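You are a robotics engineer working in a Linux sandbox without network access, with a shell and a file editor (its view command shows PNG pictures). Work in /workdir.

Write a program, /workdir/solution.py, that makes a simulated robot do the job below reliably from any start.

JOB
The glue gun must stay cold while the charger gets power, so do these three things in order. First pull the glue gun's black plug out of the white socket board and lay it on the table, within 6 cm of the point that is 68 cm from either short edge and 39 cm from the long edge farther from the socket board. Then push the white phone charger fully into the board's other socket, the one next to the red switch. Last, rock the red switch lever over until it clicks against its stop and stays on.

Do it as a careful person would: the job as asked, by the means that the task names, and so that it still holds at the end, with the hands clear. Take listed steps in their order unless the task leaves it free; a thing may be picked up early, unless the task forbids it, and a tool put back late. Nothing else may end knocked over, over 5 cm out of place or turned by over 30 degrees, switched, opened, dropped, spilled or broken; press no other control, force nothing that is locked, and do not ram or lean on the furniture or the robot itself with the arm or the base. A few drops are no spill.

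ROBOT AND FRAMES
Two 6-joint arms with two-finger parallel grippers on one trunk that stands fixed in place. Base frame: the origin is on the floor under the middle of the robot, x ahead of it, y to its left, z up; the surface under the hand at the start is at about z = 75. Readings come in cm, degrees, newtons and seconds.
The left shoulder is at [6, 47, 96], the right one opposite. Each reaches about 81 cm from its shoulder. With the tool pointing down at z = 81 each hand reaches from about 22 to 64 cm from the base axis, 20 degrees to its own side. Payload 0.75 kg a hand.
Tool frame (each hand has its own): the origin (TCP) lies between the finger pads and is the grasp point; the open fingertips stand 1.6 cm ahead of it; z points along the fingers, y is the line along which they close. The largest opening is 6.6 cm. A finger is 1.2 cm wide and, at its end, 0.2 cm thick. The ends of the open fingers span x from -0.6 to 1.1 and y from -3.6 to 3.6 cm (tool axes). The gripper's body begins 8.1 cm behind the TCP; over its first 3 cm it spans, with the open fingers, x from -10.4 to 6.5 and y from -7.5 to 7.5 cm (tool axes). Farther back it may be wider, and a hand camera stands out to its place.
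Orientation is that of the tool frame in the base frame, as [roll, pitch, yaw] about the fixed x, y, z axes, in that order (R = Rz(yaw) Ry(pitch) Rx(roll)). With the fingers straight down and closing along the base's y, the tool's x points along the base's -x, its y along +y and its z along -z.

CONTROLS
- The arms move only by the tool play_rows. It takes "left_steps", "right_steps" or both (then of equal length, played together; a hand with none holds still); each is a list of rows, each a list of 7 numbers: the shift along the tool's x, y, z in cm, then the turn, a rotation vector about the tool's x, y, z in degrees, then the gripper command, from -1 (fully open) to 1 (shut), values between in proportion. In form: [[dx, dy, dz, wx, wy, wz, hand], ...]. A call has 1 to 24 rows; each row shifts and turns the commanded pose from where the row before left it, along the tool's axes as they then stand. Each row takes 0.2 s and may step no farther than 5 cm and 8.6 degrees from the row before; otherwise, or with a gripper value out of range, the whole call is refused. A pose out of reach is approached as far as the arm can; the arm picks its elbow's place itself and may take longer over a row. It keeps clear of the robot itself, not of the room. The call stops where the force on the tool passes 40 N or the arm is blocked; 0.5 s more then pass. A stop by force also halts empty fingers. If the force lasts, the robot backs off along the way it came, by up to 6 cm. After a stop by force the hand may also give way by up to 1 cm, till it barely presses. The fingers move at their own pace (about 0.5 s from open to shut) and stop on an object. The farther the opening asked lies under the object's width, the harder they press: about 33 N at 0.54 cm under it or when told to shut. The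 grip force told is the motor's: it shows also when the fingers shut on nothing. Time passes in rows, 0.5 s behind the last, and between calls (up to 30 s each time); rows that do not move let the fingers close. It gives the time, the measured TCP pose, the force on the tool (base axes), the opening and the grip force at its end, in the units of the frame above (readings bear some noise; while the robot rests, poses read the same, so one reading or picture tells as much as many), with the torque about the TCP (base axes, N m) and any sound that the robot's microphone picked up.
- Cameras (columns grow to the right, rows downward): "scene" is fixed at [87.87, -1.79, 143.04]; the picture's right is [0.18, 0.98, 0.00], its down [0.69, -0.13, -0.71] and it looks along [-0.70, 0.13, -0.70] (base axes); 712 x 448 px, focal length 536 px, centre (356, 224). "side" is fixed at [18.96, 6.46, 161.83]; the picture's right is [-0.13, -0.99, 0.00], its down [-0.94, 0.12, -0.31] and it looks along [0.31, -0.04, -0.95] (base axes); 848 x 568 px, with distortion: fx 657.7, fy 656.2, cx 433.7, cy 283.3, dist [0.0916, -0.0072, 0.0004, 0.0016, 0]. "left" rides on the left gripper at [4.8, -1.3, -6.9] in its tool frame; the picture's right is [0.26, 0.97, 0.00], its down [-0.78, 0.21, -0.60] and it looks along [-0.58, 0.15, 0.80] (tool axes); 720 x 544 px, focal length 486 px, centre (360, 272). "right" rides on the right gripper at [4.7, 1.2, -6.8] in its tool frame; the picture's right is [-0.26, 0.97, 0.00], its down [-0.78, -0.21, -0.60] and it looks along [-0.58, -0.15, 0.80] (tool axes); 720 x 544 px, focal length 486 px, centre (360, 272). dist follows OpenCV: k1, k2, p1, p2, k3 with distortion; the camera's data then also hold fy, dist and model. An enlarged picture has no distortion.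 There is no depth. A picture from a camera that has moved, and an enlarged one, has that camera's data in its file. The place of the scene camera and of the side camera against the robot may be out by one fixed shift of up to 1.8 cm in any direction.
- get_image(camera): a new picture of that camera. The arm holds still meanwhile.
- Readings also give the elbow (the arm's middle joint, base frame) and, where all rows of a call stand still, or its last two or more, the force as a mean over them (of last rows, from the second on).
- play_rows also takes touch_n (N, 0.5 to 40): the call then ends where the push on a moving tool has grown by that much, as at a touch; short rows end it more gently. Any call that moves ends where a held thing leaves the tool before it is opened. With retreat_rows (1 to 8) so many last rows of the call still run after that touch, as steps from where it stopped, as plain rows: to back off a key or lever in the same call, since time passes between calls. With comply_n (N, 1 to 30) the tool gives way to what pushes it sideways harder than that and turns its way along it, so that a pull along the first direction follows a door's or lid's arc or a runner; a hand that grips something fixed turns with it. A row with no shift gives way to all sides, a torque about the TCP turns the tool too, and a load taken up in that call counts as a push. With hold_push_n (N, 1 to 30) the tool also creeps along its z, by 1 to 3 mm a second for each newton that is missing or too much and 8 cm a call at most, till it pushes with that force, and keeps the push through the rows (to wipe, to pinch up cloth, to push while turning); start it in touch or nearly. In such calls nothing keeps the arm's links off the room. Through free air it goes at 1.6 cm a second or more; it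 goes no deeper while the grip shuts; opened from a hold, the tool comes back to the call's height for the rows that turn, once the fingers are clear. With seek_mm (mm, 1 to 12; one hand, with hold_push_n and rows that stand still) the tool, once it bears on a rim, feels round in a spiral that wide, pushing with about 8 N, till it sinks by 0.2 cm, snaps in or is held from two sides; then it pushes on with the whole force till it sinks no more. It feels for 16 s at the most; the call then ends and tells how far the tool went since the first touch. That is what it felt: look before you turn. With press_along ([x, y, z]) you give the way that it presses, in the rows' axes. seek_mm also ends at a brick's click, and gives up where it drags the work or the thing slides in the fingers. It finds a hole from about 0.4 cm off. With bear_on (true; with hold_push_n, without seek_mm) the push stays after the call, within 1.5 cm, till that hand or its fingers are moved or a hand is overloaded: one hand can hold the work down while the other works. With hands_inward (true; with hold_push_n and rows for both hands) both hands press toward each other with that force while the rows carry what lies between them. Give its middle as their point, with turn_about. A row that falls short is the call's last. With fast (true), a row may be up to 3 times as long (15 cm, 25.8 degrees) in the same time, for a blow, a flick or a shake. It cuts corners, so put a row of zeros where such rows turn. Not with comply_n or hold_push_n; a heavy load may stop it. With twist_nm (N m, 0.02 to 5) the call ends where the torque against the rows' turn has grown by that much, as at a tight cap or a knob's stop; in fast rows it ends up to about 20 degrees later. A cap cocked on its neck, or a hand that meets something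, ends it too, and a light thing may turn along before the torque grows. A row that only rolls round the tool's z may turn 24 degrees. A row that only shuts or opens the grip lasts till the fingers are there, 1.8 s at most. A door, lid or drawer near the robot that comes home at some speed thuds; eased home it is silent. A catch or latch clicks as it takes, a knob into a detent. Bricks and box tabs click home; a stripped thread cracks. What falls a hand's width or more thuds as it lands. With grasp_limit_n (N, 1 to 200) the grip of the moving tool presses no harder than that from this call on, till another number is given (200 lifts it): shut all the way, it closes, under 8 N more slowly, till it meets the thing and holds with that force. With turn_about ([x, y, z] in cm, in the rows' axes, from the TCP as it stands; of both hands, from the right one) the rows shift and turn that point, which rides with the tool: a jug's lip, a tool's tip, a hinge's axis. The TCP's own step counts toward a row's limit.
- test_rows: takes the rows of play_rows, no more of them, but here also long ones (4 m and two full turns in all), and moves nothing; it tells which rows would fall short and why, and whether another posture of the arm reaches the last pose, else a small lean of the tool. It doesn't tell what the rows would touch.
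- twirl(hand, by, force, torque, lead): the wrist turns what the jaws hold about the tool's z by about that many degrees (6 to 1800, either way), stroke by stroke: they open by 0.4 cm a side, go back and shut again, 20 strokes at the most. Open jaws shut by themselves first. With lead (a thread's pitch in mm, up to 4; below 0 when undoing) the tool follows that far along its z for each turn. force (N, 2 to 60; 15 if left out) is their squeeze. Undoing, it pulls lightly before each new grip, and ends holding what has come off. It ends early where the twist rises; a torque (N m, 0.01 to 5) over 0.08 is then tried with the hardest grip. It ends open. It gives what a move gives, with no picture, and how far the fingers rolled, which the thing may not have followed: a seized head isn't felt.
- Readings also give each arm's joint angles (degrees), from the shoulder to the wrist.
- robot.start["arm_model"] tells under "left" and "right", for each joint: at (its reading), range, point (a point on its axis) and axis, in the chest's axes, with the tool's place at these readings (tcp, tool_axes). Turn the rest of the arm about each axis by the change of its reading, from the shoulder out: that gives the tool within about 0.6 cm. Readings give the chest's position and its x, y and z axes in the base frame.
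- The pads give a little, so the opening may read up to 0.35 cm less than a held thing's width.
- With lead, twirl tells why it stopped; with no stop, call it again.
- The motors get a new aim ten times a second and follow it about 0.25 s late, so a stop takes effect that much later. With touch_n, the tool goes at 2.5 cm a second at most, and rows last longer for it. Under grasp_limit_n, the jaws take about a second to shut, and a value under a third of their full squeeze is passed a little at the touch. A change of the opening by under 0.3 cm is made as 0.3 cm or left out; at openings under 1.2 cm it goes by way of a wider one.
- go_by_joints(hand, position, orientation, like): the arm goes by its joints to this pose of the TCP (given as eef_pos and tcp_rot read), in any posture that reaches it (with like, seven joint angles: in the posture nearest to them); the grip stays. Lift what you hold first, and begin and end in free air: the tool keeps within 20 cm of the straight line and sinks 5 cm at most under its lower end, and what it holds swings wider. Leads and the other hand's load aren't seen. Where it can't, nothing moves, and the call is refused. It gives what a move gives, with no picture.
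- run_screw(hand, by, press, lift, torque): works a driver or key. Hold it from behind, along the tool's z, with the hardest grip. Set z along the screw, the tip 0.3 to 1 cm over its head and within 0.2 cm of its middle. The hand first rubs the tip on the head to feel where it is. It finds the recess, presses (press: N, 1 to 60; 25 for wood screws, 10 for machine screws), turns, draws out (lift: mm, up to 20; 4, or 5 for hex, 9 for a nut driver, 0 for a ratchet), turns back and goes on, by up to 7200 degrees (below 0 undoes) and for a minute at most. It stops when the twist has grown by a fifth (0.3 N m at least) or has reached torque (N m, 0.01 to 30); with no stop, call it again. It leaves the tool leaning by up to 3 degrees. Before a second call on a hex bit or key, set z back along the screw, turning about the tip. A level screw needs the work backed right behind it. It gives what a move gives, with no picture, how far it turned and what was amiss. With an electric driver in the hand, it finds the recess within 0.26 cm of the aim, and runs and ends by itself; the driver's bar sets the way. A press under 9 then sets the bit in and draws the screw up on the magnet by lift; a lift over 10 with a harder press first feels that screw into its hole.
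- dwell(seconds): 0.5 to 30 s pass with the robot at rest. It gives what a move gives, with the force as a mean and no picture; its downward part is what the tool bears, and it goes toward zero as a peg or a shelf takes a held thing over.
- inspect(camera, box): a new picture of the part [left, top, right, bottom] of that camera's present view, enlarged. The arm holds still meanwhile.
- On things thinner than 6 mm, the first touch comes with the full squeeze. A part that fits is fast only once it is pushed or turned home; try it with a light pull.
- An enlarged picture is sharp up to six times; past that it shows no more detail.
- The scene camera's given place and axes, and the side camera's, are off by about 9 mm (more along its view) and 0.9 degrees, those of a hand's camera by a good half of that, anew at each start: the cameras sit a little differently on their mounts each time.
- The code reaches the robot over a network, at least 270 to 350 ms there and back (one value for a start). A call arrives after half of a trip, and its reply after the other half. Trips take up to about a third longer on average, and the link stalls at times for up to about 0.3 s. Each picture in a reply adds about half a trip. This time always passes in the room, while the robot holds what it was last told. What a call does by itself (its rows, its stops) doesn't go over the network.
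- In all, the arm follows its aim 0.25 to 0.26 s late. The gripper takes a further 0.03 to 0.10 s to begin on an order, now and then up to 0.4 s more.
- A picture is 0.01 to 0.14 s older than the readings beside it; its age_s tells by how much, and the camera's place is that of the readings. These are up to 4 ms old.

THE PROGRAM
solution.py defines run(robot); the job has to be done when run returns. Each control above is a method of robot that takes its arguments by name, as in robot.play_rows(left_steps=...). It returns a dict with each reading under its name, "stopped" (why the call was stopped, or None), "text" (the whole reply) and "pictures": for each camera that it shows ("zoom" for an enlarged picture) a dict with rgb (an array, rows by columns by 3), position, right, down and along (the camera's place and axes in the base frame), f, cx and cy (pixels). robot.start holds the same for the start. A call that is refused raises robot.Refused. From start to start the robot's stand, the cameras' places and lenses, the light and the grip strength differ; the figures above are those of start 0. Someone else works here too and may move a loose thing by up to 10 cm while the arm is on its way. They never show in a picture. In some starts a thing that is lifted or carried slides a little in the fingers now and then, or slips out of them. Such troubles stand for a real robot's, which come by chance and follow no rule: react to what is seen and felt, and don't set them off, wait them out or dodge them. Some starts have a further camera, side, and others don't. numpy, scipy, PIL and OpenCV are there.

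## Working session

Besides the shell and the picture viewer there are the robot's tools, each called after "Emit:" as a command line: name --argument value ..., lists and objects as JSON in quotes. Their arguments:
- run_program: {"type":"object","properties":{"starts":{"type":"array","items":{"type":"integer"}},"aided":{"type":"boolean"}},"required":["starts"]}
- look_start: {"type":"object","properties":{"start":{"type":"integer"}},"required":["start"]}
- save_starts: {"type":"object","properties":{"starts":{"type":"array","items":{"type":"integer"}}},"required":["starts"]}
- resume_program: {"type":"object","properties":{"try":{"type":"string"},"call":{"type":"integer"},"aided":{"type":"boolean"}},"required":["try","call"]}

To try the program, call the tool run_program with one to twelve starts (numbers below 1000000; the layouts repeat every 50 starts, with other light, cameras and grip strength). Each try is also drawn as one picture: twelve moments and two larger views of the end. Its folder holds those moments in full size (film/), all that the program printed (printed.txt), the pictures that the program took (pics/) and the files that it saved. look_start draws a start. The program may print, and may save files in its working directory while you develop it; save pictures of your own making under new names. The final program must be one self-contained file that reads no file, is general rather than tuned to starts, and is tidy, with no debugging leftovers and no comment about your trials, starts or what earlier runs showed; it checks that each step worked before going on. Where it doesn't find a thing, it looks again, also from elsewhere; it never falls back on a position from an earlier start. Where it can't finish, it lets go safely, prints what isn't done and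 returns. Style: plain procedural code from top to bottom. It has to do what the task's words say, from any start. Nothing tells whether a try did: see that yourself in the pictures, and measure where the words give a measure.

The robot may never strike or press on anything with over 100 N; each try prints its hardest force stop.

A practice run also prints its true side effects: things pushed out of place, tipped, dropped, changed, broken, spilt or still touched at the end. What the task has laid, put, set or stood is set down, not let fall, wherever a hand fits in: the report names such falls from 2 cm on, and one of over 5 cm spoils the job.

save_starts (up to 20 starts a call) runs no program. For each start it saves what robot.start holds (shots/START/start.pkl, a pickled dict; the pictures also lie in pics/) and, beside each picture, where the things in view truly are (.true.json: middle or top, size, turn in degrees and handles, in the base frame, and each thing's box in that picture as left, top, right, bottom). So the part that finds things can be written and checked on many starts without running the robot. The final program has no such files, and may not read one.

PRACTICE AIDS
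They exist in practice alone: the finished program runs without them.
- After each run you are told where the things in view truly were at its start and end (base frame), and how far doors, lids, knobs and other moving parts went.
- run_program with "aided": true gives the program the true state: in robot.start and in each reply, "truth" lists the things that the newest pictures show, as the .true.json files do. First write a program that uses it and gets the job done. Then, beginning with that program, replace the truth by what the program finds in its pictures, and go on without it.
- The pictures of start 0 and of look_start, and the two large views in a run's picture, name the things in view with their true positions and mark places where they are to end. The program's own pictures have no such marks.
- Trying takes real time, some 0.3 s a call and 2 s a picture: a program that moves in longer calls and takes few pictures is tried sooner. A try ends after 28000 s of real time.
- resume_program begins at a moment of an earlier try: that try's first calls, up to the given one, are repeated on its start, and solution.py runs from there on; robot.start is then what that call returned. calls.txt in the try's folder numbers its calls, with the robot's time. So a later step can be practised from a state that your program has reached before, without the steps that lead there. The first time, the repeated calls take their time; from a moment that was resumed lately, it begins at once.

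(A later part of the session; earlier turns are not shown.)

```bash
cd /workdir && d=$(ls -dt runs/* | head -1); echo $d; cut -c1-190 $d/log.txt
```

```text
runs/032_start309
[[46.6, 5.9, 80.3], 89.0, 43]
   5 board [ 0.06  1.51 -0.72  1.03  2.86  1.21] 0.68
   8 board [ 0.48  0.84  0.4   0.57 -0.95  1.55] 0.63
17 open [-0.04 -0.02  0.01 -0.07 -0.18 -0.35] F [-1.2  4.7 -6.2] 6.6
[[46.6, 5.9, 80.3], 89.0, 43]
19 shut [-0.15 -0.14  0.    0.04 -0.28 -0.41] F [ 2.  -3.1 -1.7] 3.89
[[46.7, 5.8, 80.4], 90.0, 44]
   call 21 play_rows stopped in row 12 (left hand): the force on the tool passed its limit at 40 N (the readings are from after the []
  push 20 [ 0.09 -0.15  0.84 -0.01 -0.4  -0.09] [ 2.3 -6.3  0.5] 3.89 [[46.8, 5.6, 80.4], 90.0, 44]
  push 20 [ 0.27 -0.41  0.72 -0.16 -0.31 -0.45] [-0.5  1.6 26.2] 3.89 [[46.8, 5.4, 80.3], 90.0, 43]
  push 24 [ 0.31 -0.43  0.69 -0.09 -0.22 -0.76] [  4.7 -10.6  31.3] 3.89 [[46.9, 5.4, 80.3], 89.0, 43]
  push 24 [ 0.28 -0.42  0.68 -0.04 -0.22 -0.78] [ 2.2 -1.2 29.5] 3.89 [[46.9, 5.4, 80.3], 89.0, 44]
  push 28 [ 0.3  -0.41  0.66 -0.26 -0.01 -0.63] [ 0.1 -2.3 36.4] 3.89 [[46.9, 5.4, 80.3], 90.0, 43]
  push 28 [ 0.28 -0.4   0.64 -0.04 -0.12 -0.68] [ 2.8 -4.  34.3] 3.89 [[46.9, 5.4, 80.3], 90.0, 43]
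   call 39 play_rows stopped in row 4 (left hand): the force on the tool passed its limit at 42 N (the readings are from after the  []
  push 32 [ 0.32 -0.48  0.76 -0.37 -0.1  -0.49] [ 2.6 -4.9  0.3] 3.89 [[47.0, 5.3, 80.4], 90.0, 44]
   call 42 play_rows stopped in row 14 (left hand): the force on the tool passed its limit at 42 N (the readings are from after the []
  push 32 [ 0.25 -0.45  0.61 -0.36 -0.12 -0.99] [-0.1 -2.   0.6] 3.89 [[46.9, 5.4, 80.3], 89.0, 44]
[[46.9, 5.5, 80.3], 89.0, 43]
```

```bash
cd /workdir && cat build.sh && wc -l head.py motion.py vision.py things.py finding.py job.py && cat head.py motion.py
```

```text
#!/bin/bash
# build.sh dev|final [job file]
cd /workdir
if [ "$1" = final ]; then cat head.py motion.py vision.py things.py finding.py job.py | grep -v '#DEV' > solution.py
else cat motion.py vision.py things.py finding.py devtools.py job.py $2 > solution.py; fi
python3 -m pyflakes solution.py 2>/dev/null; python3 -c "import ast;ast.parse(open('solution.py').read())"; wc -l solution.py
    9 head.py
  248 motion.py
  204 vision.py
   48 things.py
  153 finding.py
  330 job.py
  992 total
"""Unplug the glue gun, plug in the phone charger and switch the socket board on.

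The right hand pulls the plug and lays it down; the left hand plugs in the charger and presses the switch.
Things are found by fitting their outlines to the pictures. The joints are soft and their readings are off,
so each hand takes its bearings from the board with its own camera before it touches anything. Every step is
checked by eye and done again if it has not worked.

Lengths are in cm, angles in degrees and forces in N. A pose is a 4 x 4 matrix.
"""
import re
from itertools import product

import cv2
import numpy as np
from scipy.spatial.transform import Rotation

# ---------------------------------------------------------------- the arms

JOINTS = [0, 1, 3, 4, 5, 6]                              # the readings' third joint is a dummy
STIFFNESS = np.array([4.0, 2.7, 4.5, 0.9, 1.3, 0.24])    # N m per degree of each joint's servo
USUAL_LEAD = np.array([[-0.15, -1.9, -0.45, -0.3, -0.25, -0.05],     # degrees by which each joint trails its aim
                       [0.2, 0.5, 0.35, 0.1, 0.25, 0.25]])           # going down, and going up
LEAD_RANGE = np.array([0.6, 2.0, 1.0, 0.8, 0.8, 0.8])
FULLY_OPEN = 6.6
UP = np.array([0.0, 0.0, 1.0])


class GiveUp(Exception):
    """A step could not be done; the message says which."""


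def turn(vector):
    """The rotation matrix of a rotation vector in degrees."""
    return cv2.Rodrigues(np.radians(np.asarray(vector, float)))[0]


def turn_vector(matrix):
    return Rotation.from_matrix(matrix).as_rotvec(degrees=True)


def frame(position=(0, 0, 0), rotation=np.eye(3)):
    pose = np.eye(4)
    pose[:3, :3], pose[:3, 3] = rotation, position
    return pose


def place(pose, points):
    return np.asarray(points, float) @ pose[:3, :3].T + pose[:3, 3]


def shifted(pose, by):
    return frame(by) @ pose


def pointing(lean, heading=0.0, spin=0.0):
    """Tool axes: fingers down, leant forward, swung about the vertical, spun about themselves."""
    return turn([0, 0, heading]) @ turn([0, -lean, 0]) @ np.diag([-1.0, 1.0, -1.0]) @ turn([0, 0, spin])


def forward(arm, angles):
    """The tool's pose at these joint angles, and its Jacobian in cm and radians per radian."""
    model, pose, axes, points = arm["model"], np.eye(4), [], []
    for joint, angle in zip(JOINTS, angles):
        axis, point = np.array(model["axis"][joint]), np.array(model["point"][joint])
        axis = axis / np.linalg.norm(axis)
        axes.append(pose[:3, :3] @ axis)
        points.append(place(pose, point))
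        rotation = turn(axis * (angle - model["at"][joint]))
        pose = pose @ frame(point - rotation @ point, rotation)
    pose = pose @ frame(model["tcp"], Rotation.from_matrix(np.array(model["tool_axes"]).T).as_matrix())
    jacobian = np.vstack([np.cross(axes, pose[:3, 3] - np.array(points)).T, np.array(axes).T])
    return shifted(pose, arm["chest"]), jacobian


def inverse(arm, pose):
    """The joint angles, near the present ones, that put the tool at this pose."""
    angles = arm["angles"].copy()
    weight = np.array([1, 1, 1, 20, 20, 20.0])
    for _ in range(40):
        now, jacobian = forward(arm, angles)
        miss = weight * np.r_[pose[:3, 3] - now[:3, 3], np.radians(turn_vector(pose[:3, :3] @ now[:3, :3].T))]
        if np.linalg.norm(miss) < 1e-3:
            break
        jacobian = weight[:, None] * jacobian
        step = np.degrees(np.linalg.solve(jacobian.T @ jacobian + 0.5 * np.eye(6), jacobian.T @ miss))
        angles += step / max(1.0, np.abs(step).max() / 15)
    return angles


def new_arm(robot, side):
    """An arm's state. Twist and offset lead from the tool's pose as it is read to its true pose."""
    arm = {"robot": robot, "side": side, "model": robot.start["arm_model"][side],
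           "chest": np.array(robot.start["chest position"]), "grip": -1.0,
           "twist": np.eye(3), "offset": np.zeros(3), "heard": "", "lead": USUAL_LEAD.copy()}
    take_readings(arm, robot.start)
    arm["aim"] = arm["read"]
    return arm


def take_readings(arm, reply):
    side = arm["side"]
    rotation = Rotation.from_euler("xyz", reply[side + "_tcp_rot"], degrees=True).as_matrix()
    arm.update(read=frame(reply[side + "_eef_pos"], rotation), angles=np.array(reply[side + "_joint angles"])[JOINTS],
               width=reply[side + "_width"], stopped=reply["stopped"])
    arm["force"] = np.array(reply[side + "_contact_force"])  #DEV
    arm["heard"] += " ".join(line for line in reply["text"].splitlines() if line.startswith("heard"))


def true_pose(arm):
    """Where the tool is: the reading, corrected by what its camera last showed."""
    return frame(arm["read"][:3, 3] + arm["offset"], arm["twist"] @ arm["read"][:3, :3])


def as_read(arm, pose):
    """What the readings will say when the tool truly is at this pose."""
    return frame(pose[:3, 3] - arm["offset"], arm["twist"].T @ pose[:3, :3])


def play(arm, rows):
    take_readings(arm, arm["robot"].play_rows(**{arm["side"] + "_steps": rows}))
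    if arm["stopped"]:
        arm["aim"] = arm["read"]


def rows_in_reach(arm, rows):
    """How many of these rows the arm can follow before one falls short."""
    answer = arm["robot"].test_rows(**{arm["side"] + "_steps": rows})["text"]
    short = re.search(r"fall short: rows? (\d+)", answer)
    if short or 'short' in answer: print('   SHORT', len(rows), answer[:200])  #DEV
    return int(short[1]) - 1 if short else len(rows)


def can_reach(arm, pose):
    step = np.linalg.inv(arm["aim"]) @ as_read(arm, pose)
    return rows_in_reach(arm, [np.r_[step[:3, 3], turn_vector(step[:3, :3]), arm["grip"]].tolist()]) == 1


def command(arm, aims, pace=3.0):
    """Lead the aim through these poses on straight lines; False if the arm was stopped or cannot reach."""
    rows, poses = [], [arm["aim"]]
    for aim in aims:
        shift, rotation = aim[:3, 3] - poses[-1][:3, 3], turn_vector(poses[-1][:3, :3].T @ aim[:3, :3])
        count = max(1, int(np.ceil(max(np.linalg.norm(shift) / pace, np.linalg.norm(rotation) / min(8, 4 * pace)))))
        for _ in range(count):
            rows.append(np.r_[poses[-1][:3, :3].T @ shift / count, rotation / count, arm["grip"]].tolist())
            poses.append(frame(poses[-1][:3, 3] + shift / count, poses[-1][:3, :3] @ turn(rotation / count)))
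    for first in range(0, len(rows), 24):
        steps = rows[first:first + 24]
        count = rows_in_reach(arm, steps)
        arm["aim"] = poses[first + count]
        if count:
            play(arm, steps[:count])
        if count < len(steps) or arm["stopped"]:
            return False
    return True


def nudge(arm, pose, pace=3.0, via=()):
    """One move to a pose. Each joint is aimed past its goal by the lead that its friction asks for."""
    goal = inverse(arm, as_read(arm, pose))
    start = inverse(arm, arm["read"])
    way = goal - (inverse(arm, as_read(arm, via[-1])) if via else start)
    lead = np.where(way > 0, arm["lead"][1], arm["lead"][0])
    lead = np.where(np.abs(way) < 0.07, arm["lead"].mean(axis=0), lead)
    if not command(arm, [as_read(arm, point) for point in via] + [forward(arm, goal + lead)[0]], pace):
        return False
    short = goal - inverse(arm, arm["read"])
    if np.abs(short).max() < 2.5:
        for joint in np.flatnonzero(np.abs(way) >= 0.07):
            arm["lead"][int(way[joint] > 0), joint] += np.clip(short[joint], -0.6, 0.6) * (0.7 if joint == 1 else 0.4)
        arm["lead"] = np.clip(arm["lead"], USUAL_LEAD - LEAD_RANGE, USUAL_LEAD + LEAD_RANGE)
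    return True


def miss_of(arm, pose):
    """The distance and the angle from the tool to a pose."""
    now = true_pose(arm)
    return np.linalg.norm(pose[:3, 3] - now[:3, 3]), np.linalg.norm(turn_vector(pose[:3, :3] @ now[:3, :3].T))


def move(arm, pose, within=1.5, pace=3.0, via=()):
    """Move to a pose and correct until the tool is within so many cm of it; False if it was stopped."""
    for attempt in range(6):
        if not nudge(arm, pose, pace, () if attempt else via):
            return False
        distance, angle = miss_of(arm, pose)
        if distance < within and angle < 0.5 + 4 * within:
            break
    return True


def pressing(arm, pose, force):
    """The aim under which the soft joints make the tool, at this pose, exert this force and no torque."""
    angles = inverse(arm, as_read(arm, pose))
    torques = forward(arm, angles)[1][:3].T @ np.asarray(force, float) / 100
    return forward(arm, angles + torques / STIFFNESS + arm["lead"].mean(axis=0))[0]


def set_grip(arm, opening):
    arm["grip"] = float(np.clip(1 - 2 * opening / FULLY_OPEN, -1, 1))
    play(arm, [[0, 0, 0, 0, 0, 0, arm["grip"]]] * 3)


def work_along(arm, pose, force, axis):
    """At this pose, push up (or down, below zero) with this force while rocking a little about one axis."""
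    rocked = [frame(pose[:3, 3], turn(way * np.asarray(axis, float)) @ pose[:3, :3]) for way in (0, 1, -1, 0)]
    command(arm, [pressing(arm, each, force * UP) for each in rocked], 0.8)


def relax(arm):
    """Take the load off the soft joints, so that the tool stays put when the fingers open."""
    command(arm, [pressing(arm, true_pose(arm), np.zeros(3))], 1.0)


def holds(arm):
    """Whether the fingers are shut on something as wide as the plug or the charger."""
    return arm["grip"] == 1 and 3.3 < arm["width"] < 5


def travel(arm, pose, within=1.5):
    """Go to a pose by way of free air. A half turn of the hand goes round the side on which the wrist has room."""
    for pace, back in ((3, 0), (1.5, 3), (1.5, 3)):
        here = true_pose(arm)
        level = max(here[2, 3], pose[2, 3], 90)
        via = [shifted(here, [-back, 0, level - here[2, 3]])]
        if miss_of(arm, pose)[1] > 110:
            via.append(frame([*(here[:2, 3] + pose[:2, 3]) / 2, level], pointing(40, 0, 90)))
        via.append(shifted(pose, UP * (level - pose[2, 3])))
        if move(arm, pose, within, pace, via) or (arm["grip"] == 1 and not holds(arm)):
            return


def park(arm):
    travel(arm, frame([33, 28 if arm["side"] == "left" else -28, 100], pointing(20)), 3)


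def take_hold(arm):
    set_grip(arm, 0)
    arm["taken_at"] = true_pose(arm)


def let_go(arm):
    """Open gently and draw the fingers back."""
    set_grip(arm, min(arm["width"] + 0.6, FULLY_OPEN))
    set_grip(arm, FULLY_OPEN)
    move(arm, shifted(true_pose(arm) @ frame([0, 0, -3]), 4 * UP), 2)


def withdraw(arm):
    """Put back whatever the hand holds and take the arm out of the way."""
    try:
        if holds(arm):
            travel(arm, shifted(arm["taken_at"], 0.3 * UP), 0.4)
            let_go(arm)
        park(arm)
    except arm["robot"].Refused as refusal:
        print(f"The {arm['side']} arm stays where it is: {refusal}")
```

```bash
cd /workdir && cat job.py
```

```text
# ---------------------------------------------------------------- the glue gun's plug

PLUG_GRIP = frame([-0.5, 0, 1.9], pointing(35))          # the tool in the plug's frame
ARCH = 14                                                # how high the plug is carried


def grip_plug(right, board, plug):
    """Close the fingers on the plug, in its socket or loose. Gives the tool's pose in the upright plug's frame."""
    shape = BOARD_EMPTY + moved(PLUG, np.linalg.inv(board) @ plug)
    heading = (heading_of(board[:3, :3].T @ plug[:3, 0]) + 45) % 90 - 45
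    upright = frame(place(plug, PLUG_MIDDLE) - PLUG_MIDDLE, board[:3, :3] @ turn([0, 0, heading]))
    view_from(right, upright @ frame([-8, 2, 6]) @ PLUG_GRIP, board, shape)
    for back, within in (([-3, 0, 3], 0.3), ([0, 0, 0], 0.15), ([0, 0, 0], 0.15)):
        move(right, upright @ frame(back) @ PLUG_GRIP, within, 1.5)
        take_bearings(right, look(right), board, shape, FINE)
        if miss_of(right, upright @ PLUG_GRIP)[0] < 0.25:
            break
    take_hold(right)
    say(right, 'grip', upright @ PLUG_GRIP)  #DEV
    return np.linalg.inv(upright) @ true_pose(right)


def pull_plug(right):
    """Pull upward, harder and harder and rocking a little. True once the pins are free and the plug is still held."""
    gripped = true_pose(right)
    for force, axis in product((14, 18, 22, 25, 28, 31), ([0, 0, 3], [3, 0, 0], [0, 3, 0])):
        risen = true_pose(right)[2, 3] - gripped[2, 3]
        print('  pull', force, round(risen, 2), right['force'], right['width'])  #DEV
        if risen > PIN_LENGTH + 0.4 or not holds(right):
            return holds(right)
        work_along(right, shifted(gripped, risen * UP), force, axis)
    relax(right)
    return False


def lay_plug(right, board, spot, grip):
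    """Stand the plug on the table; True if it was held all the way.

    Its stiff cord pushes back, so it goes on the spot's side that faces the board. It goes there in a
    high arch, which makes the cord bend upward instead of sweeping over the table.
    """
    down = board @ frame([max(spot[0] - 2, BOARD_HALF_WIDTH + 3.4), spot[1], spot[2] + PIN_LENGTH]) @ grip
    above = shifted(down, ARCH * UP)
    move(right, above, 1.5, 2, via=[frame([*true_pose(right)[:2, 3], above[2, 3]], above[:3, :3])])
    if holds(right):
        move(right, shifted(down, 0.8 * UP), 0.4, 1.5)
    if holds(right):
        command(right, [pressing(right, shifted(down, -0.2 * UP), -6 * UP)], 0.5)
    say(right, 'down', down)  #DEV
    return holds(right)


def near_gun_socket(x, y):
    return np.hypot(x - 4, y - GUN_SOCKET[1, 3]) < 14


def find_plug(right, board):
    """The plug's pose, in its socket, on the board or on the table, from one viewpoint after another."""
    attitudes = [board[:3, :3] @ turn([0, 0, heading]) for heading in range(-45, 45, 10)]
    heights = TABLE_HEIGHT + np.array([PIN_LENGTH, FACE_HEIGHT + PIN_LENGTH])
    for viewpoint in ([-4, -10, 14], [-8, -8, 14], [-5, -16, 15], [-8, -3, 12], [-12, -12, 20]):
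        view = view_from(right, board @ frame(viewpoint, pointing(10)), board, BOARD_EMPTY)
        in_socket = fit(view, PLUG, board @ GUN_SOCKET, [0.1, 0.1, 0.6, 2, 2, 2], 500)
        loose = search(view, board, PLUG, attitudes, heights, [0.6, 0.6, 1, 10, 10, 6], near_gun_socket)
        for pose, match, _ in [in_socket] + loose:
            dev_fit('plug', view, PLUG, board, pose, match); print(round(shade_of(view, PLUG, pose), 2), tr('glue gun plug'), tr('small motor'))  #DEV
            if match > 0.5 and shade_of(view, PLUG, pose) < -0.6:
                return pose
    raise GiveUp("the glue gun's plug was not found")


def plug_is_laid(board, spot, plug):
    """Whether the plug is off the board, down on the table, in line with its spot and within 6 cm of it."""
    x, y, z = place(np.linalg.inv(board) @ plug, np.zeros(3))
    return x > BOARD_HALF_WIDTH + 1.7 and z < 0 and abs(y - spot[1]) < 1.5 and np.hypot(x - spot[0], y - spot[1]) < 6


def unplug_glue_gun(right, board, spot):
    """Pull the plug and lay it down. If it slips or ends too far off, take it again from where it is seen."""
    plug = board @ GUN_SOCKET
    for _ in range(6):
        grip = grip_plug(right, board, plug)
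        set_down = pull_plug(right) and lay_plug(right, board, spot, grip)
        let_go(right)
        plug = find_plug(right, board)
        if set_down and plug_is_laid(board, spot, plug):
            return
    raise GiveUp("the glue gun's plug does not lie at its place")


# ---------------------------------------------------------------- the charger

LYING = turn([0, -90, 0]) @ turn([0, 0, 180])            # the charger on its side, pins along x
CHARGER_GRIP = frame([-1.1, 0, 1.95], pointing(58))      # the tool in the charger's frame


def beside_board(x, y):
    return (np.hypot(x, y) < 35) & ((np.abs(x) > BOARD_HALF_WIDTH) | (y > BOARD_ENDS[1]))


def settled(charger):
    """The pose into which closing fingers bring a charger that lies a little rolled or tipped."""
    attitude = turn([0, 0, heading_of(-charger[:3, 2])]) @ LYING
    return frame(place(charger, CHARGER_MIDDLE), attitude) @ frame(-CHARGER_MIDDLE)


def find_charger(left, board):
    """The pose of the charger where it lies within the hand's reach, from one viewpoint after another."""
    attitudes = [turn([0, 0, heading]) @ LYING @ turn([0, 0, roll])
                 for heading, roll in product(range(0, 360, 10), (-35, 0, 35))]
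    for viewpoint, lean in (([3, 10, 16], 32), ([4, 14, 19], 46), ([4, 4, 19], 46), ([4, 20, 20], 38),
                            ([-4, 8, 22], 32)):
        view = view_from(left, board @ frame(viewpoint, pointing(lean, 0, 180)), board, BOARD_EMPTY)
        fits = search(view, board, CHARGER, attitudes, [TABLE_HEIGHT + 2.1], [0.2, 0.4, 0.4, 5, 5, 8], beside_board)
        for pose, match, _ in fits[:2]: dev_fit('charger', view, CHARGER, board @ frame(rotation=LYING), pose, match); print(round(shade_of(view, CHARGER, pose), 2), tr('phone charger'))  #DEV
        poses = [pose for pose, match, _ in fits if match > 0.67 and shade_of(view, CHARGER, pose) > -0.6]
        if poses and can_reach(left, settled(poses[0]) @ CHARGER_GRIP):
            return poses[0]
    raise GiveUp("the charger was not found lying where the left hand can take it")


def take_charger(left, charger):
    """Grip the lying charger, looking again on the way in. Gives its pose in the tool's frame, or None."""
    for back, within in ((6, 0.4), (0, 0.25), (0, 0.25)):
        move(left, settled(charger) @ CHARGER_GRIP @ frame([0, 0, -back]), within, 1.5)
        view = look(left)
        seen, match, _ = fit(view, CHARGER, charger, [0.5, 0.5, 0.5, 2, 2, 2])
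        dev_fit('charger', view, CHARGER, charger, seen, match)  #DEV
        if match < 0.55:
            return None
        charger = seen
        if miss_of(left, settled(charger) @ CHARGER_GRIP)[0] < 0.35:
            break
    take_hold(left)
    held = np.linalg.inv(true_pose(left)) @ settled(charger)
    if holds(left):
        move(left, shifted(true_pose(left), 5 * UP), 1, 1.5)
    say(left, 'lifted')  #DEV
    return look_at_held(left, held)[0] if holds(left) else None


def look_at_held(left, held):
    """The charger's pose in the tool's frame as the camera shows it now, and the view with the charger masked."""
    view = look(left)
    whole = dict(view, free=np.ones_like(view["free"]))
    guess = true_pose(left) @ held
    pose, match, _ = fit(whole, CHARGER, guess, [0.2, 0.1, 0.2, 2, 3, 2], 1500)
    if match < 0.62:
        slid, slid_match, _ = fit(whole, CHARGER, guess, [0.7, 0.15, 0.7, 4, 12, 3], 12000)
        if slid_match > match:
            pose, match = slid, slid_match
    dev_fit('held', view, CHARGER, guess, pose, match)  #DEV
    if match < 0.5:
        pose = guess
    view["free"] &= 1 - cover(view, CHARGER, pose, 3)
    return np.linalg.inv(true_pose(left)) @ pose, view


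def carry_charger(left, board, held, bearings):
    """Turn the pins down. The way leads up and out beyond the board, to lay the cable clear of socket and switch."""
    above = [board @ frame(point) @ np.linalg.inv(held) for point in ([12, 9, 10], [12, 9, 19], [12, 8, 6], [3, 0, 4])]
    travel(left, above[0], 3)
    left.update(bearings)
    for pose in above[1:]:
        if holds(left):
            move(left, pose, 1.5)


def start_pins(left, board, held):
    """Steer the pins into the holes by eye. Gives the charger's pose in the tool's frame, or None if it is lost."""
    hover = frame([0, 0, PIN_LENGTH + 0.5])
    for _ in range(4):
        move(left, board @ frame([-3.5, 0, PIN_LENGTH + 1]) @ np.linalg.inv(held), 0.4, 1)
        for doubt in ([0.8, 0.8, 0.6, 2, 2, 2], FINE, FINE, FINE, FINE):
            if not holds(left):
                return None
            held, view = look_at_held(left, held)
            take_bearings(left, view, board, BOARD_EMPTY, doubt)
            miss = np.linalg.inv(board @ hover) @ true_pose(left) @ held
            print('charger at', six(board, true_pose(left) @ held), tr('phone charger'))  #DEV
            aside = np.linalg.norm(place(miss, [0, 0, -PIN_LENGTH])[:2])
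            if aside < 0.18 and np.linalg.norm(turn_vector(miss[:3, :3])) < 2.5:
                break
            move(left, board @ hover @ np.linalg.inv(held), 0.15, 1)
        for height, force in ((PIN_LENGTH, 3), (1.5, 8), (1.0, 14)):
            command(left, [pressing(left, board @ frame([0, 0, height]) @ np.linalg.inv(held), -force * UP)], 0.3)
        print('started', six(board, true_pose(left) @ held))  #DEV
        if (true_pose(left) @ held)[2, 3] - board[2, 3] < PIN_LENGTH - 0.35:
            return held
        move(left, board @ frame([0, 0, PIN_LENGTH + 1]) @ np.linalg.inv(held), 0.5, 1)
    raise GiveUp("the charger's pins do not find the holes")


def push_home(left, board, held):
    """Push harder and harder until the charger snaps in. True if it was heard to."""
    left["heard"] = ""
    for force, axis in product((20, 24, 28, 32), ([0, 0, 1.5], [0, 1.5, 0])):
        home = "snap" in left["heard"]
        work_along(left, board @ np.linalg.inv(held), -force, [0, 0, 0] if home else axis)
        print('  push', force, six(board, true_pose(left) @ held), left['force'])  #DEV
        if home or not holds(left):
            break
    relax(left)
    return "snap" in left["heard"]


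def charger_gap(left, board):
    """How far the charger's body stands off the socket's face, or None if it is not in the socket."""
    for viewpoint in ([-7, 2, 8], [-8, 5, 10], [-8, -2, 10]):
        view = view_from(left, board @ frame(viewpoint, pointing(35)), board, BOARD_CHARGING)
        pose, match, _ = fit(view, CHARGER_BODY, board @ frame([0, 0, 0.3]), [0.03, 0.03, 0.6, 1, 1, 1], 500)
        dev_fit('gap', view, CHARGER[-1:], board, pose, match); print(tr('phone charger'))  #DEV
        if match > 0.5:
            return pose[2, 3] - board[2, 3]
    return None


def plug_in_charger(left, board):
    """Fetch the charger and push it home. If it slips, fetch it again; if it stands proud, push it again."""
    for viewpoint in (frame([-9, 2, 11], pointing(35)), frame([-9, 0, 3.5]) @ CHARGER_GRIP):
        view_from(left, board @ viewpoint, board, BOARD_EMPTY)
    bearings = {"twist": left["twist"], "offset": left["offset"]}
    gap = None
    for _ in range(7):
        if gap is None:
            held = take_charger(left, find_charger(left, board))
            if held is not None:
                carry_charger(left, board, held, bearings)
                held = start_pins(left, board, held) if holds(left) else None
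        else:
            left.update(bearings)
            grip = board @ frame([0, 0, gap + 0.4]) @ CHARGER_GRIP
            move(left, grip, 0.2, 1.5, via=[grip @ frame([0, 0, -6])])
            set_grip(left, 0)
            held = np.linalg.inv(true_pose(left)) @ board @ frame([0, 0, gap])
        if held is None:
            let_go(left)
            continue
        bearings = {"twist": left["twist"], "offset": left["offset"]}
        snapped = push_home(left, board, held)
        let_go(left)
        gap = charger_gap(left, board)
        if gap is not None and gap < (0.3 if snapped else 0.1):
            return
    raise GiveUp("the charger is not fully in its socket")


# ---------------------------------------------------------------- the switch

FINGERTIP = frame([0.69, 0, 1.6])                        # the lower corner of the shut fingers, in the tool's frame


def rocker_angle(left, board):
    """The rocker's angle by eye: about -12 degrees when it is off, 12 when it is on; None if it does not show."""
    pivot = board @ frame(ROCKER_PIVOT)
    shape = moved(rocker(0), frame(-ROCKER_PIVOT))
    for viewpoint in ([-8, 4, 8], [-8, 7, 9], [-9, 1, 10]):
        view = view_from(left, board @ frame(viewpoint, pointing(28)), board, BOARD_CHARGING)
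        pose, match, _ = fit(view, shape, pivot, [0.06, 0.06, 0.06, 0.3, 12, 0.3], 300)
        dev_fit('rocker', view, shape, pivot, pose, match); print(T.get('socket board switch', {}).get('now'))  #DEV
        if match > 0.35:
            return turn_vector(pivot[:3, :3].T @ pose[:3, :3])[1]
    return None


def press_rocker(left, board, strongest):
    """Press the rocker's raised end with the shut fingertips, harder and harder. True if it was heard to click."""
    def tip_at(x, z):
        return board @ frame(ROCKER_PIVOT + [x, 0, z], pointing(30)) @ np.linalg.inv(FINGERTIP)

    view_from(left, tip_at(-8, 7), board, BOARD_CHARGING + rocker(-12))
    set_grip(left, 0)
    left["heard"] = ""
    for x, z, within in ((-1.5, 3, 0.3), (0.8, 1.4, 0.15), (0.8, 1.4, 0.15)):
        move(left, tip_at(x, z), within, 1.5)
        take_bearings(left, look(left), board, BOARD_CHARGING + rocker(-12), [0.3, 0.3, 0.2, 1, 1, 1])
        if miss_of(left, tip_at(0.8, 1.4))[0] < 0.25:
            break
    say(left, 'over', tip_at(0.8, 1.4))  #DEV
    for force in (2, *range(10, strongest + 1, 6)):
        command(left, [pressing(left, tip_at(0.9, 0.4), -force * UP)], 0.4)
        say(left, force, tip_at(0.8, 0.4))  #DEV
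        if "click" in left["heard"] or left["stopped"]:
            break
    move(left, tip_at(-3, 6), 1.5, 1.5, via=[tip_at(0.8, 3)])
    set_grip(left, FULLY_OPEN)
    return "click" in left["heard"]


def switch_on(left, board):
    """Press until the rocker, with the fingers off it, is seen to be on, or has clicked and is not seen to be off."""
    for strongest in (16, 22, 28, 34, 34):
        clicked = press_rocker(left, board, strongest)
        angle = rocker_angle(left, board)
        seen_on, seen_off = angle is not None and angle > 6, angle is not None and angle < 0
        if seen_on or (clicked and not seen_off):
            return
    raise GiveUp("the switch does not stay on")


# ---------------------------------------------------------------- the job

def run(robot):
    robot = Spy(robot)  #DEV
    left, right = new_arm(robot, "left"), new_arm(robot, "right")
    undone = ["laying the glue gun's plug on the table", "plugging in the charger", "switching the board on"]
    try:
        pictures = robot.start["pictures"]
        views = [new_view(pictures[camera]) for camera in ("scene", "side") if camera in pictures]
        views += [calibrate_camera(left), calibrate_camera(right)]
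        board = find_board(robot, left, right, views)
        park(left)
        spot = find_spot(right, board, views)
        views.clear()
        print(board[:3, 3], spot)  #DEV
        unplug_glue_gun(right, board, spot)
        undone.pop(0)
        park(right)
        plug_in_charger(left, board)
        undone.pop(0)
        switch_on(left, board)
        undone.pop(0)
        park(left)
        print("Done: the glue gun is unplugged, the charger is in and the switch is on.")
        look(left); shot(robot, 'end', around=place(board, [12, 0, 0]), size=32); print('END', tr('glue gun plug'), tr('phone charger'), tr('small motor'), T['socket board switch']['now']) if T else 0  #DEV
    except (GiveUp, robot.Refused, ValueError) as trouble:
        print(f"Stopped: {trouble}. Not done: {', '.join(undone) or 'parking the arm'}.")
        for arm in (left, right):
            withdraw(arm)
```

```bash
cd /workdir && cat vision.py things.py
```

```text
# ---------------------------------------------------------------- fitting outlines to pictures
# A shape is a list of convex parts. Each is known by the kind of edge that its outline makes.

EDGE, LINE, DARK, RED = range(4)        # any step, a thin dark line, darker inside, redder inside


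def part(points, kind, weight, solid=False):
    return {"points": np.asarray(points, float), "kind": kind, "weight": weight, "solid": solid}


def block(x, y, z, corner=0.0):
    """Points on a box between these limits, with its upright edges rounded."""
    angles = np.radians([quarter * 90 + step for quarter in range(4) for step in range(0, 91, 15)])
    signs = np.repeat([[1, 1], [-1, 1], [-1, -1], [1, -1]], 7, axis=0)
    rim = np.mean([x, y], axis=1) + signs * (np.ptp([x, y], axis=1) / 2 - corner)
    rim = rim + corner * np.c_[np.cos(angles), np.sin(angles)]
    return np.vstack([np.c_[rim, np.full(len(rim), height)] for height in z])


def round_block(x, y, z, radius):
    return block((x - radius, x + radius), (y - radius, y + radius), z, radius)


def new_view(picture):
    """A picture without distortion, as logarithmic colours, with its camera's pose and matrix."""
    matrix = np.array([[picture["f"], 0, picture["cx"] - 0.5],
                       [0, picture.get("fy", picture["f"]), picture["cy"] - 0.5], [0, 0, 1]])
    rgb = np.asarray(picture["rgb"], np.uint8)
    free = np.ones(rgb.shape[:2], np.uint8)
    if picture.get("dist") is not None:
        rgb, free = (cv2.undistort(image, matrix, np.array(picture["dist"], float)) for image in (rgb, free))
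        free = cv2.erode(free, np.ones((7, 7), np.uint8))
    colours = np.log(cv2.GaussianBlur(rgb.astype(np.float32), (0, 0), 0.9) + 25)
    axes = Rotation.from_matrix(np.array([picture["right"], picture["down"], picture["along"]]).T).as_matrix()
    grain = np.median(np.abs(np.gradient(colours, axis=1))[rgb > np.median(rgb) * 0.8])
    return {"colours": colours, "matrix": matrix, "pose": frame(picture["position"], axes),
            "faint": 0.003 + 2 * float(grain), "free": free}


def project(view, poses, points):
    """The pixels of points that are given in a thing's frame, for one pose of it or for many."""
    camera = view["matrix"] @ (np.linalg.inv(view["pose"]) @ poses)[..., :3, :]
    rays = np.swapaxes(camera[..., :3] @ points.T + camera[..., 3:], -1, -2)
    return rays[..., :2] / np.maximum(rays[..., 2:], 0.3)


def on_level(view, pixels, height):
    """Where the rays through these pixels meet a level plane."""
    rays = np.c_[pixels, np.ones(len(pixels))] @ np.linalg.inv(view["matrix"]).T @ view["pose"][:3, :3].T
    return view["pose"][:3, 3] + rays * (height - view["pose"][2, 3]) / np.minimum(rays[:, 2:], -1e-3)


def lookup(image, pixels, *layers):
    """The image's values at these pixels; zero outside it."""
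    columns, rows = np.moveaxis(np.rint(pixels).astype(int), -1, 0)
    height, width = image.shape[-2:]
    inside = (columns >= 0) & (columns < width) & (rows >= 0) & (rows < height)
    return image[(*layers, rows.clip(0, height - 1), columns.clip(0, width - 1))] * inside


def cover(view, shape, pose, margin=0):
    """The mask of the pixels that a shape covers."""
    mask = np.zeros_like(view["free"])
    for piece in shape:
        hull = cv2.convexHull(np.rint(project(view, pose, piece["points"])).astype(np.int32))
        cv2.fillConvexPoly(mask, hull, 1)
        cv2.polylines(mask, [hull], True, 1, 2 * margin + 1)
    return mask


def outline(view, shape, pose, step):
    """Points along the outlines, so many pixels apart, with their tangents, kinds, weights and parts."""
    pixels = [project(view, pose, piece["points"]).astype(np.float32) for piece in shape]
    hulls = [cv2.convexHull(corners, returnPoints=False)[:, 0] for corners in pixels]
    rows = []
    for number, (piece, corners, hull) in enumerate(zip(shape, pixels, hulls)):
        loop = np.r_[hull, hull[0]]
        lengths = np.r_[0, np.cumsum(np.linalg.norm(np.diff(corners[loop], axis=0), axis=1))]
        count = int(np.clip(lengths[-1] / step, 12, 1200 / step))
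        marks = (np.arange(count) + 0.5) * lengths[-1] / count
        points, ahead = (np.stack([np.interp(at, lengths, axis) for axis in piece["points"][loop].T], axis=1)
                         for at in (marks, marks + 0.3))
        shown = np.ones(count, bool)
        for other in range(number + 1, len(shape)):
            if shape[other]["solid"]:
                shown &= np.array([cv2.pointPolygonTest(pixels[other][hulls[other]], spot.tolist(), True) < -1.5
                                   for spot in project(view, pose, points)])
        rows.append(np.c_[points, ahead, np.tile([piece["kind"], piece["weight"] / count, number], (count, 1))][shown])
    rows = np.vstack(rows)
    return rows[:, :3], rows[:, 3:6], rows[:, 6].astype(int), rows[:, 7], rows[:, 8].astype(int)


def outward(view, poses, points, ahead):
    """The pixels of outline points, and the outline's outward normals there."""
    pixels = project(view, poses, points)
    tangents = project(view, poses, ahead) - pixels
    return pixels, tangents[..., ::-1] * [1, -1] / (np.linalg.norm(tangents, axis=-1, keepdims=True) + 1e-9)


def strengths(view, slope, bend):
    """From the colours' first and second derivatives across an outline: each kind's strength, 1 being just clear."""
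    return np.stack([np.sqrt(np.mean(slope ** 2, axis=-1)) / view["faint"],
                     bend.mean(axis=-1) / (0.7 * view["faint"]),
                     slope.mean(axis=-1) / 0.07,
                     (slope[..., 1] - slope[..., 0]) / 0.06]).clip(0)


def edge_maps(view):
    """At half size, for each kind and for 16 directions: how near a clear edge is, beyond what is usual around."""
    if "maps" not in view:
        down, across = np.gradient(view["colours"], axis=(0, 1))
        (down_down, down_across), across_across = np.gradient(down, axis=(0, 1)), np.gradient(across, axis=1)
        free = cv2.erode(view["free"], np.ones((5, 5), np.uint8))
        raw, strongest, maps = [], 0, []
        for angle in np.arange(16) * np.pi / 8:
            cos, sin = np.float32(np.cos(angle)), np.float32(np.sin(angle))
            bend = sin * sin * down_down + 2 * sin * cos * down_across + cos * cos * across_across
            layers = strengths(view, cos * across + sin * down, bend)
            strongest = np.maximum(strongest, layers)
            raw.append(layers.astype(np.float16))
        while raw:
            layers = raw.pop(0).astype(np.float32)
            layers = np.clip(layers - 0.7, 0, 1) * (layers > 0.92 * strongest) * free
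            near = [cv2.dilate(cv2.blur(layer, (3, 3)), np.ones((5, 5), np.uint8))[::2, ::2] for layer in layers]
            near = [cv2.blur(layer, (3, 3)) for layer in near]
            maps.append(np.float16([layer - cv2.blur(layer, (25, 25)) for layer in near]))
        view["maps"] = np.array(maps)
    return view["maps"]


def varied(pose, changes):
    """The pose, shifted (cm) and turned (degrees) in its own axes by each of these six-vectors."""
    poses = np.tile(np.eye(4), (len(changes), 1, 1))
    poses[:, :3, :3] = Rotation.from_rotvec(changes[:, 3:], degrees=True).as_matrix()
    poses[:, :3, 3] = changes[:, :3]
    return pose @ poses


def rough_scores(view, shape, poses, like):
    """How well the outline that the shape has at one pose lies on edges when it is put at each of the others."""
    points, ahead, kinds, weights, _ = outline(view, shape, like, 14)
    scores = []
    for first in range(0, len(poses), 500):
        pixels, normals = outward(view, poses[first:first + 500], points, ahead)
        directions = np.rint(np.arctan2(normals[..., 1], normals[..., 0]) * 8 / np.pi).astype(int) % 16
        scores.append(lookup(edge_maps(view), pixels / 2, directions, kinds) @ weights)
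    return np.concatenate(scores)


def nearest_edges(view, pixels, normals, kinds, reach):
    """Along each normal: how many pixels away the likeliest edge lies, and how clear it is (0 to 1)."""
    steps = np.arange(-reach - 3, reach + 4)
    spots = pixels[:, None] + steps[:, None] * normals[:, None]
    along = normals[:, None, ::-1] * [1, -1]
    profiles = np.mean([cv2.remap(view["colours"], (spots + side * along).astype(np.float32), None, cv2.INTER_LINEAR,
                                  borderMode=cv2.BORDER_REPLICATE) for side in (-1.5, 0, 1.5)], axis=0)
    each = np.arange(len(pixels))
    strength = strengths(view, np.gradient(profiles, axis=1)[:, 1:-1], np.diff(profiles, 2, axis=1))[kinds, each]
    before, peak, after = strength[:, 1:-3], strength[:, 2:-2], strength[:, 3:-1]
    clear = np.clip(peak - 0.5, 0, 1) * (peak >= before) * (peak > after) * lookup(view["free"], spots[:, 3:-3])
    best = np.argmax(clear * (1 + 0.1 * np.log1p(peak)) * (1 - 0.5 * np.abs(steps[3:-3]) / reach), axis=1)
    between = 0.5 * (after - before) / np.maximum(2 * peak - before - after, 1e-6)
    return steps[3:-3][best] + between[each, best].clip(-0.5, 0.5), clear[each, best]


def refine(view, shape, guess, spread, change, reaches):
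    """Draw the outline onto the edges. Gives the change from the guess, and each part's weight in view and matched."""
    probes = np.vstack([np.zeros(6), 0.01 * np.eye(6)])
    for reach in reaches:
        pose = varied(guess, change[None])[0]
        points, ahead, kinds, weights, parts = outline(view, shape, pose, 4)
        pixels, normals = outward(view, pose, points, ahead)
        offsets, clear = nearest_edges(view, pixels, normals, kinds, reach)
        for _ in range(4):
            shifts = np.sum((project(view, varied(guess, change + probes), points) - pixels) * normals, axis=-1)
            slopes, misses = (shifts[1:] - shifts[0]) / 0.01, offsets - shifts[0]
            trusted = slopes * (10 * weights * clear / (1 + (misses / (0.3 * reach)) ** 2) ** 2)
            change = change + np.linalg.solve(trusted @ slopes.T + np.diag(spread ** -2),
                                              trusted @ misses - change / spread ** 2)
    weights = weights * lookup(view["free"], pixels)
    matched = weights * clear * np.exp(-(misses / 1.5) ** 2)
    return change, np.bincount(parts, weights, len(shape)), np.bincount(parts, matched, len(shape))


def fit(view, shape, guess, spread, tries=6000, reaches=(8, 6, 4, 3, 3)):
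    """The best pose near a guess whose errors have this spread, and the share of its outline and parts that match."""
    spread, random = np.array(spread, float), np.random.default_rng(0)
    changes = np.vstack([np.zeros(6), random.normal(size=(tries, 6)) * spread])
    scores = rough_scores(view, shape, varied(guess, changes), guess)
    fits = []
    for _ in range(5):
        change = changes[np.argmax(scores)]
        scores[np.linalg.norm(changes[:, :3] - change[:3], axis=1) < 0.5 * spread[:3].max()] = -np.inf
        for narrowing in (0.4, 0.2, 0.1):
            steps = random.normal(size=(400, 6)) * narrowing * np.minimum(spread, [1, 1, 1, 6, 6, 6])
            near = change + np.vstack([np.zeros(6), steps])
            change = near[np.argmax(rough_scores(view, shape, varied(guess, near), varied(guess, change[None])[0]))]
        fits.append(refine(view, shape, guess, spread, change, reaches))
    for reach in (24, 14, 0):
        change, seen, matched = max(fits, key=lambda found: found[2].sum() - 0.03 * np.sum((found[0] / spread) ** 2))
        if reach:
            fits.append(refine(view, shape, guess, spread, change, (reach, reach, 8, 5, 3, 3)))
    return varied(guess, change[None])[0], matched.sum() / (seen.sum() + 1), matched / (seen + 1e-6)

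# ---------------------------------------------------------------- the things (cm)
# The board's frame lies on the free socket's face: y points to the switch, z up. The frame of the plug or
# the charger lies between the roots of its pins, so that it matches its socket's frame once it is home.

TABLE_HEIGHT = 75.0
FACE_HEIGHT = 3.1                                        # of the sockets' faces over the table
BOARD_HALF_WIDTH = 4.8
BOARD_ENDS = (-16, 14)
PIN_LENGTH = 1.9
GUN_SOCKET = frame([0, -10, 0])
ROCKER_PIVOT = np.array([0, 10.8, -0.6])
PLUG_MIDDLE = np.array([0, 0, 1.0])
CHARGER_MIDDLE = np.array([0, 0, 2.0])


def moved(shape, pose):
    return [dict(piece, points=place(pose, piece["points"])) for piece in shape]


def rocker(angle):
    body = part(block((-1.2, 1.2), (-0.74, 0.74), [-0.32, 0.43], 0.15), RED, 4, solid=True)
    return moved([body], frame(ROCKER_PIVOT, turn([0, angle, 0])))


def fingers(opening):
    finger = np.vstack([block((-0.3, 0.69), (0, 0.17), [1.6]), block((-2.42, 1.96), (0.57, 2.7), [-4.5])])
    return [part((finger + [0, opening / 2, 0]) * [1, side, 1], DARK, 8) for side in (1, -1)]


def pin(y):
    tip = np.vstack([round_block(0, y, [-1.8], 0.213), round_block(0, y, [-PIN_LENGTH], 0.13)])
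    return [part(tip, EDGE, 2), part(block((-0.05, 0.05), sorted((y, 1.32 * y)), [0, -1.76]), EDGE, 3),
            part(round_block(0, y, [0, -1.8], 0.213), EDGE, 3, solid=True)]


FACE = [part(block((-4.175, 4.175), (-4.175, 4.175), [-0.15], 0.3), EDGE, 3, solid=True),
        part(round_block(0, 0, [0], 2.495), LINE, 4)]
HOLES = [part(round_block(0, y, [0], 0.25), DARK, 1.5) for y in (-0.95, 0.95)]
BOARD_TOP = [part(block((-BOARD_HALF_WIDTH, BOARD_HALF_WIDTH), BOARD_ENDS, [-1], 0.3), EDGE, 4)]
BASE = BOARD_TOP + FACE + moved(FACE, GUN_SOCKET)
PLUG = [part(block((-2.19, 2.07), (-2.03, 2.03), [0, 2], 0.8), DARK, 4, solid=True)]
CHARGER_BODY = [part(np.vstack([block((-2.11, 2.11), (-2, 2), [0, 3.81], 0.78),
                                block((-1.94, 1.94), (-1.83, 1.83), [3.98], 0.61)]), EDGE, 10, solid=True)]
CHARGER = pin(-0.95) + pin(0.95) + CHARGER_BODY
BOARD_AT_FIRST = BASE + HOLES + rocker(-12) + moved(PLUG, GUN_SOCKET)
BOARD_EMPTY = BASE + HOLES + moved(HOLES, GUN_SOCKET) + rocker(-12)
BOARD_CHARGING = BASE + moved(HOLES, GUN_SOCKET) + CHARGER_BODY
```

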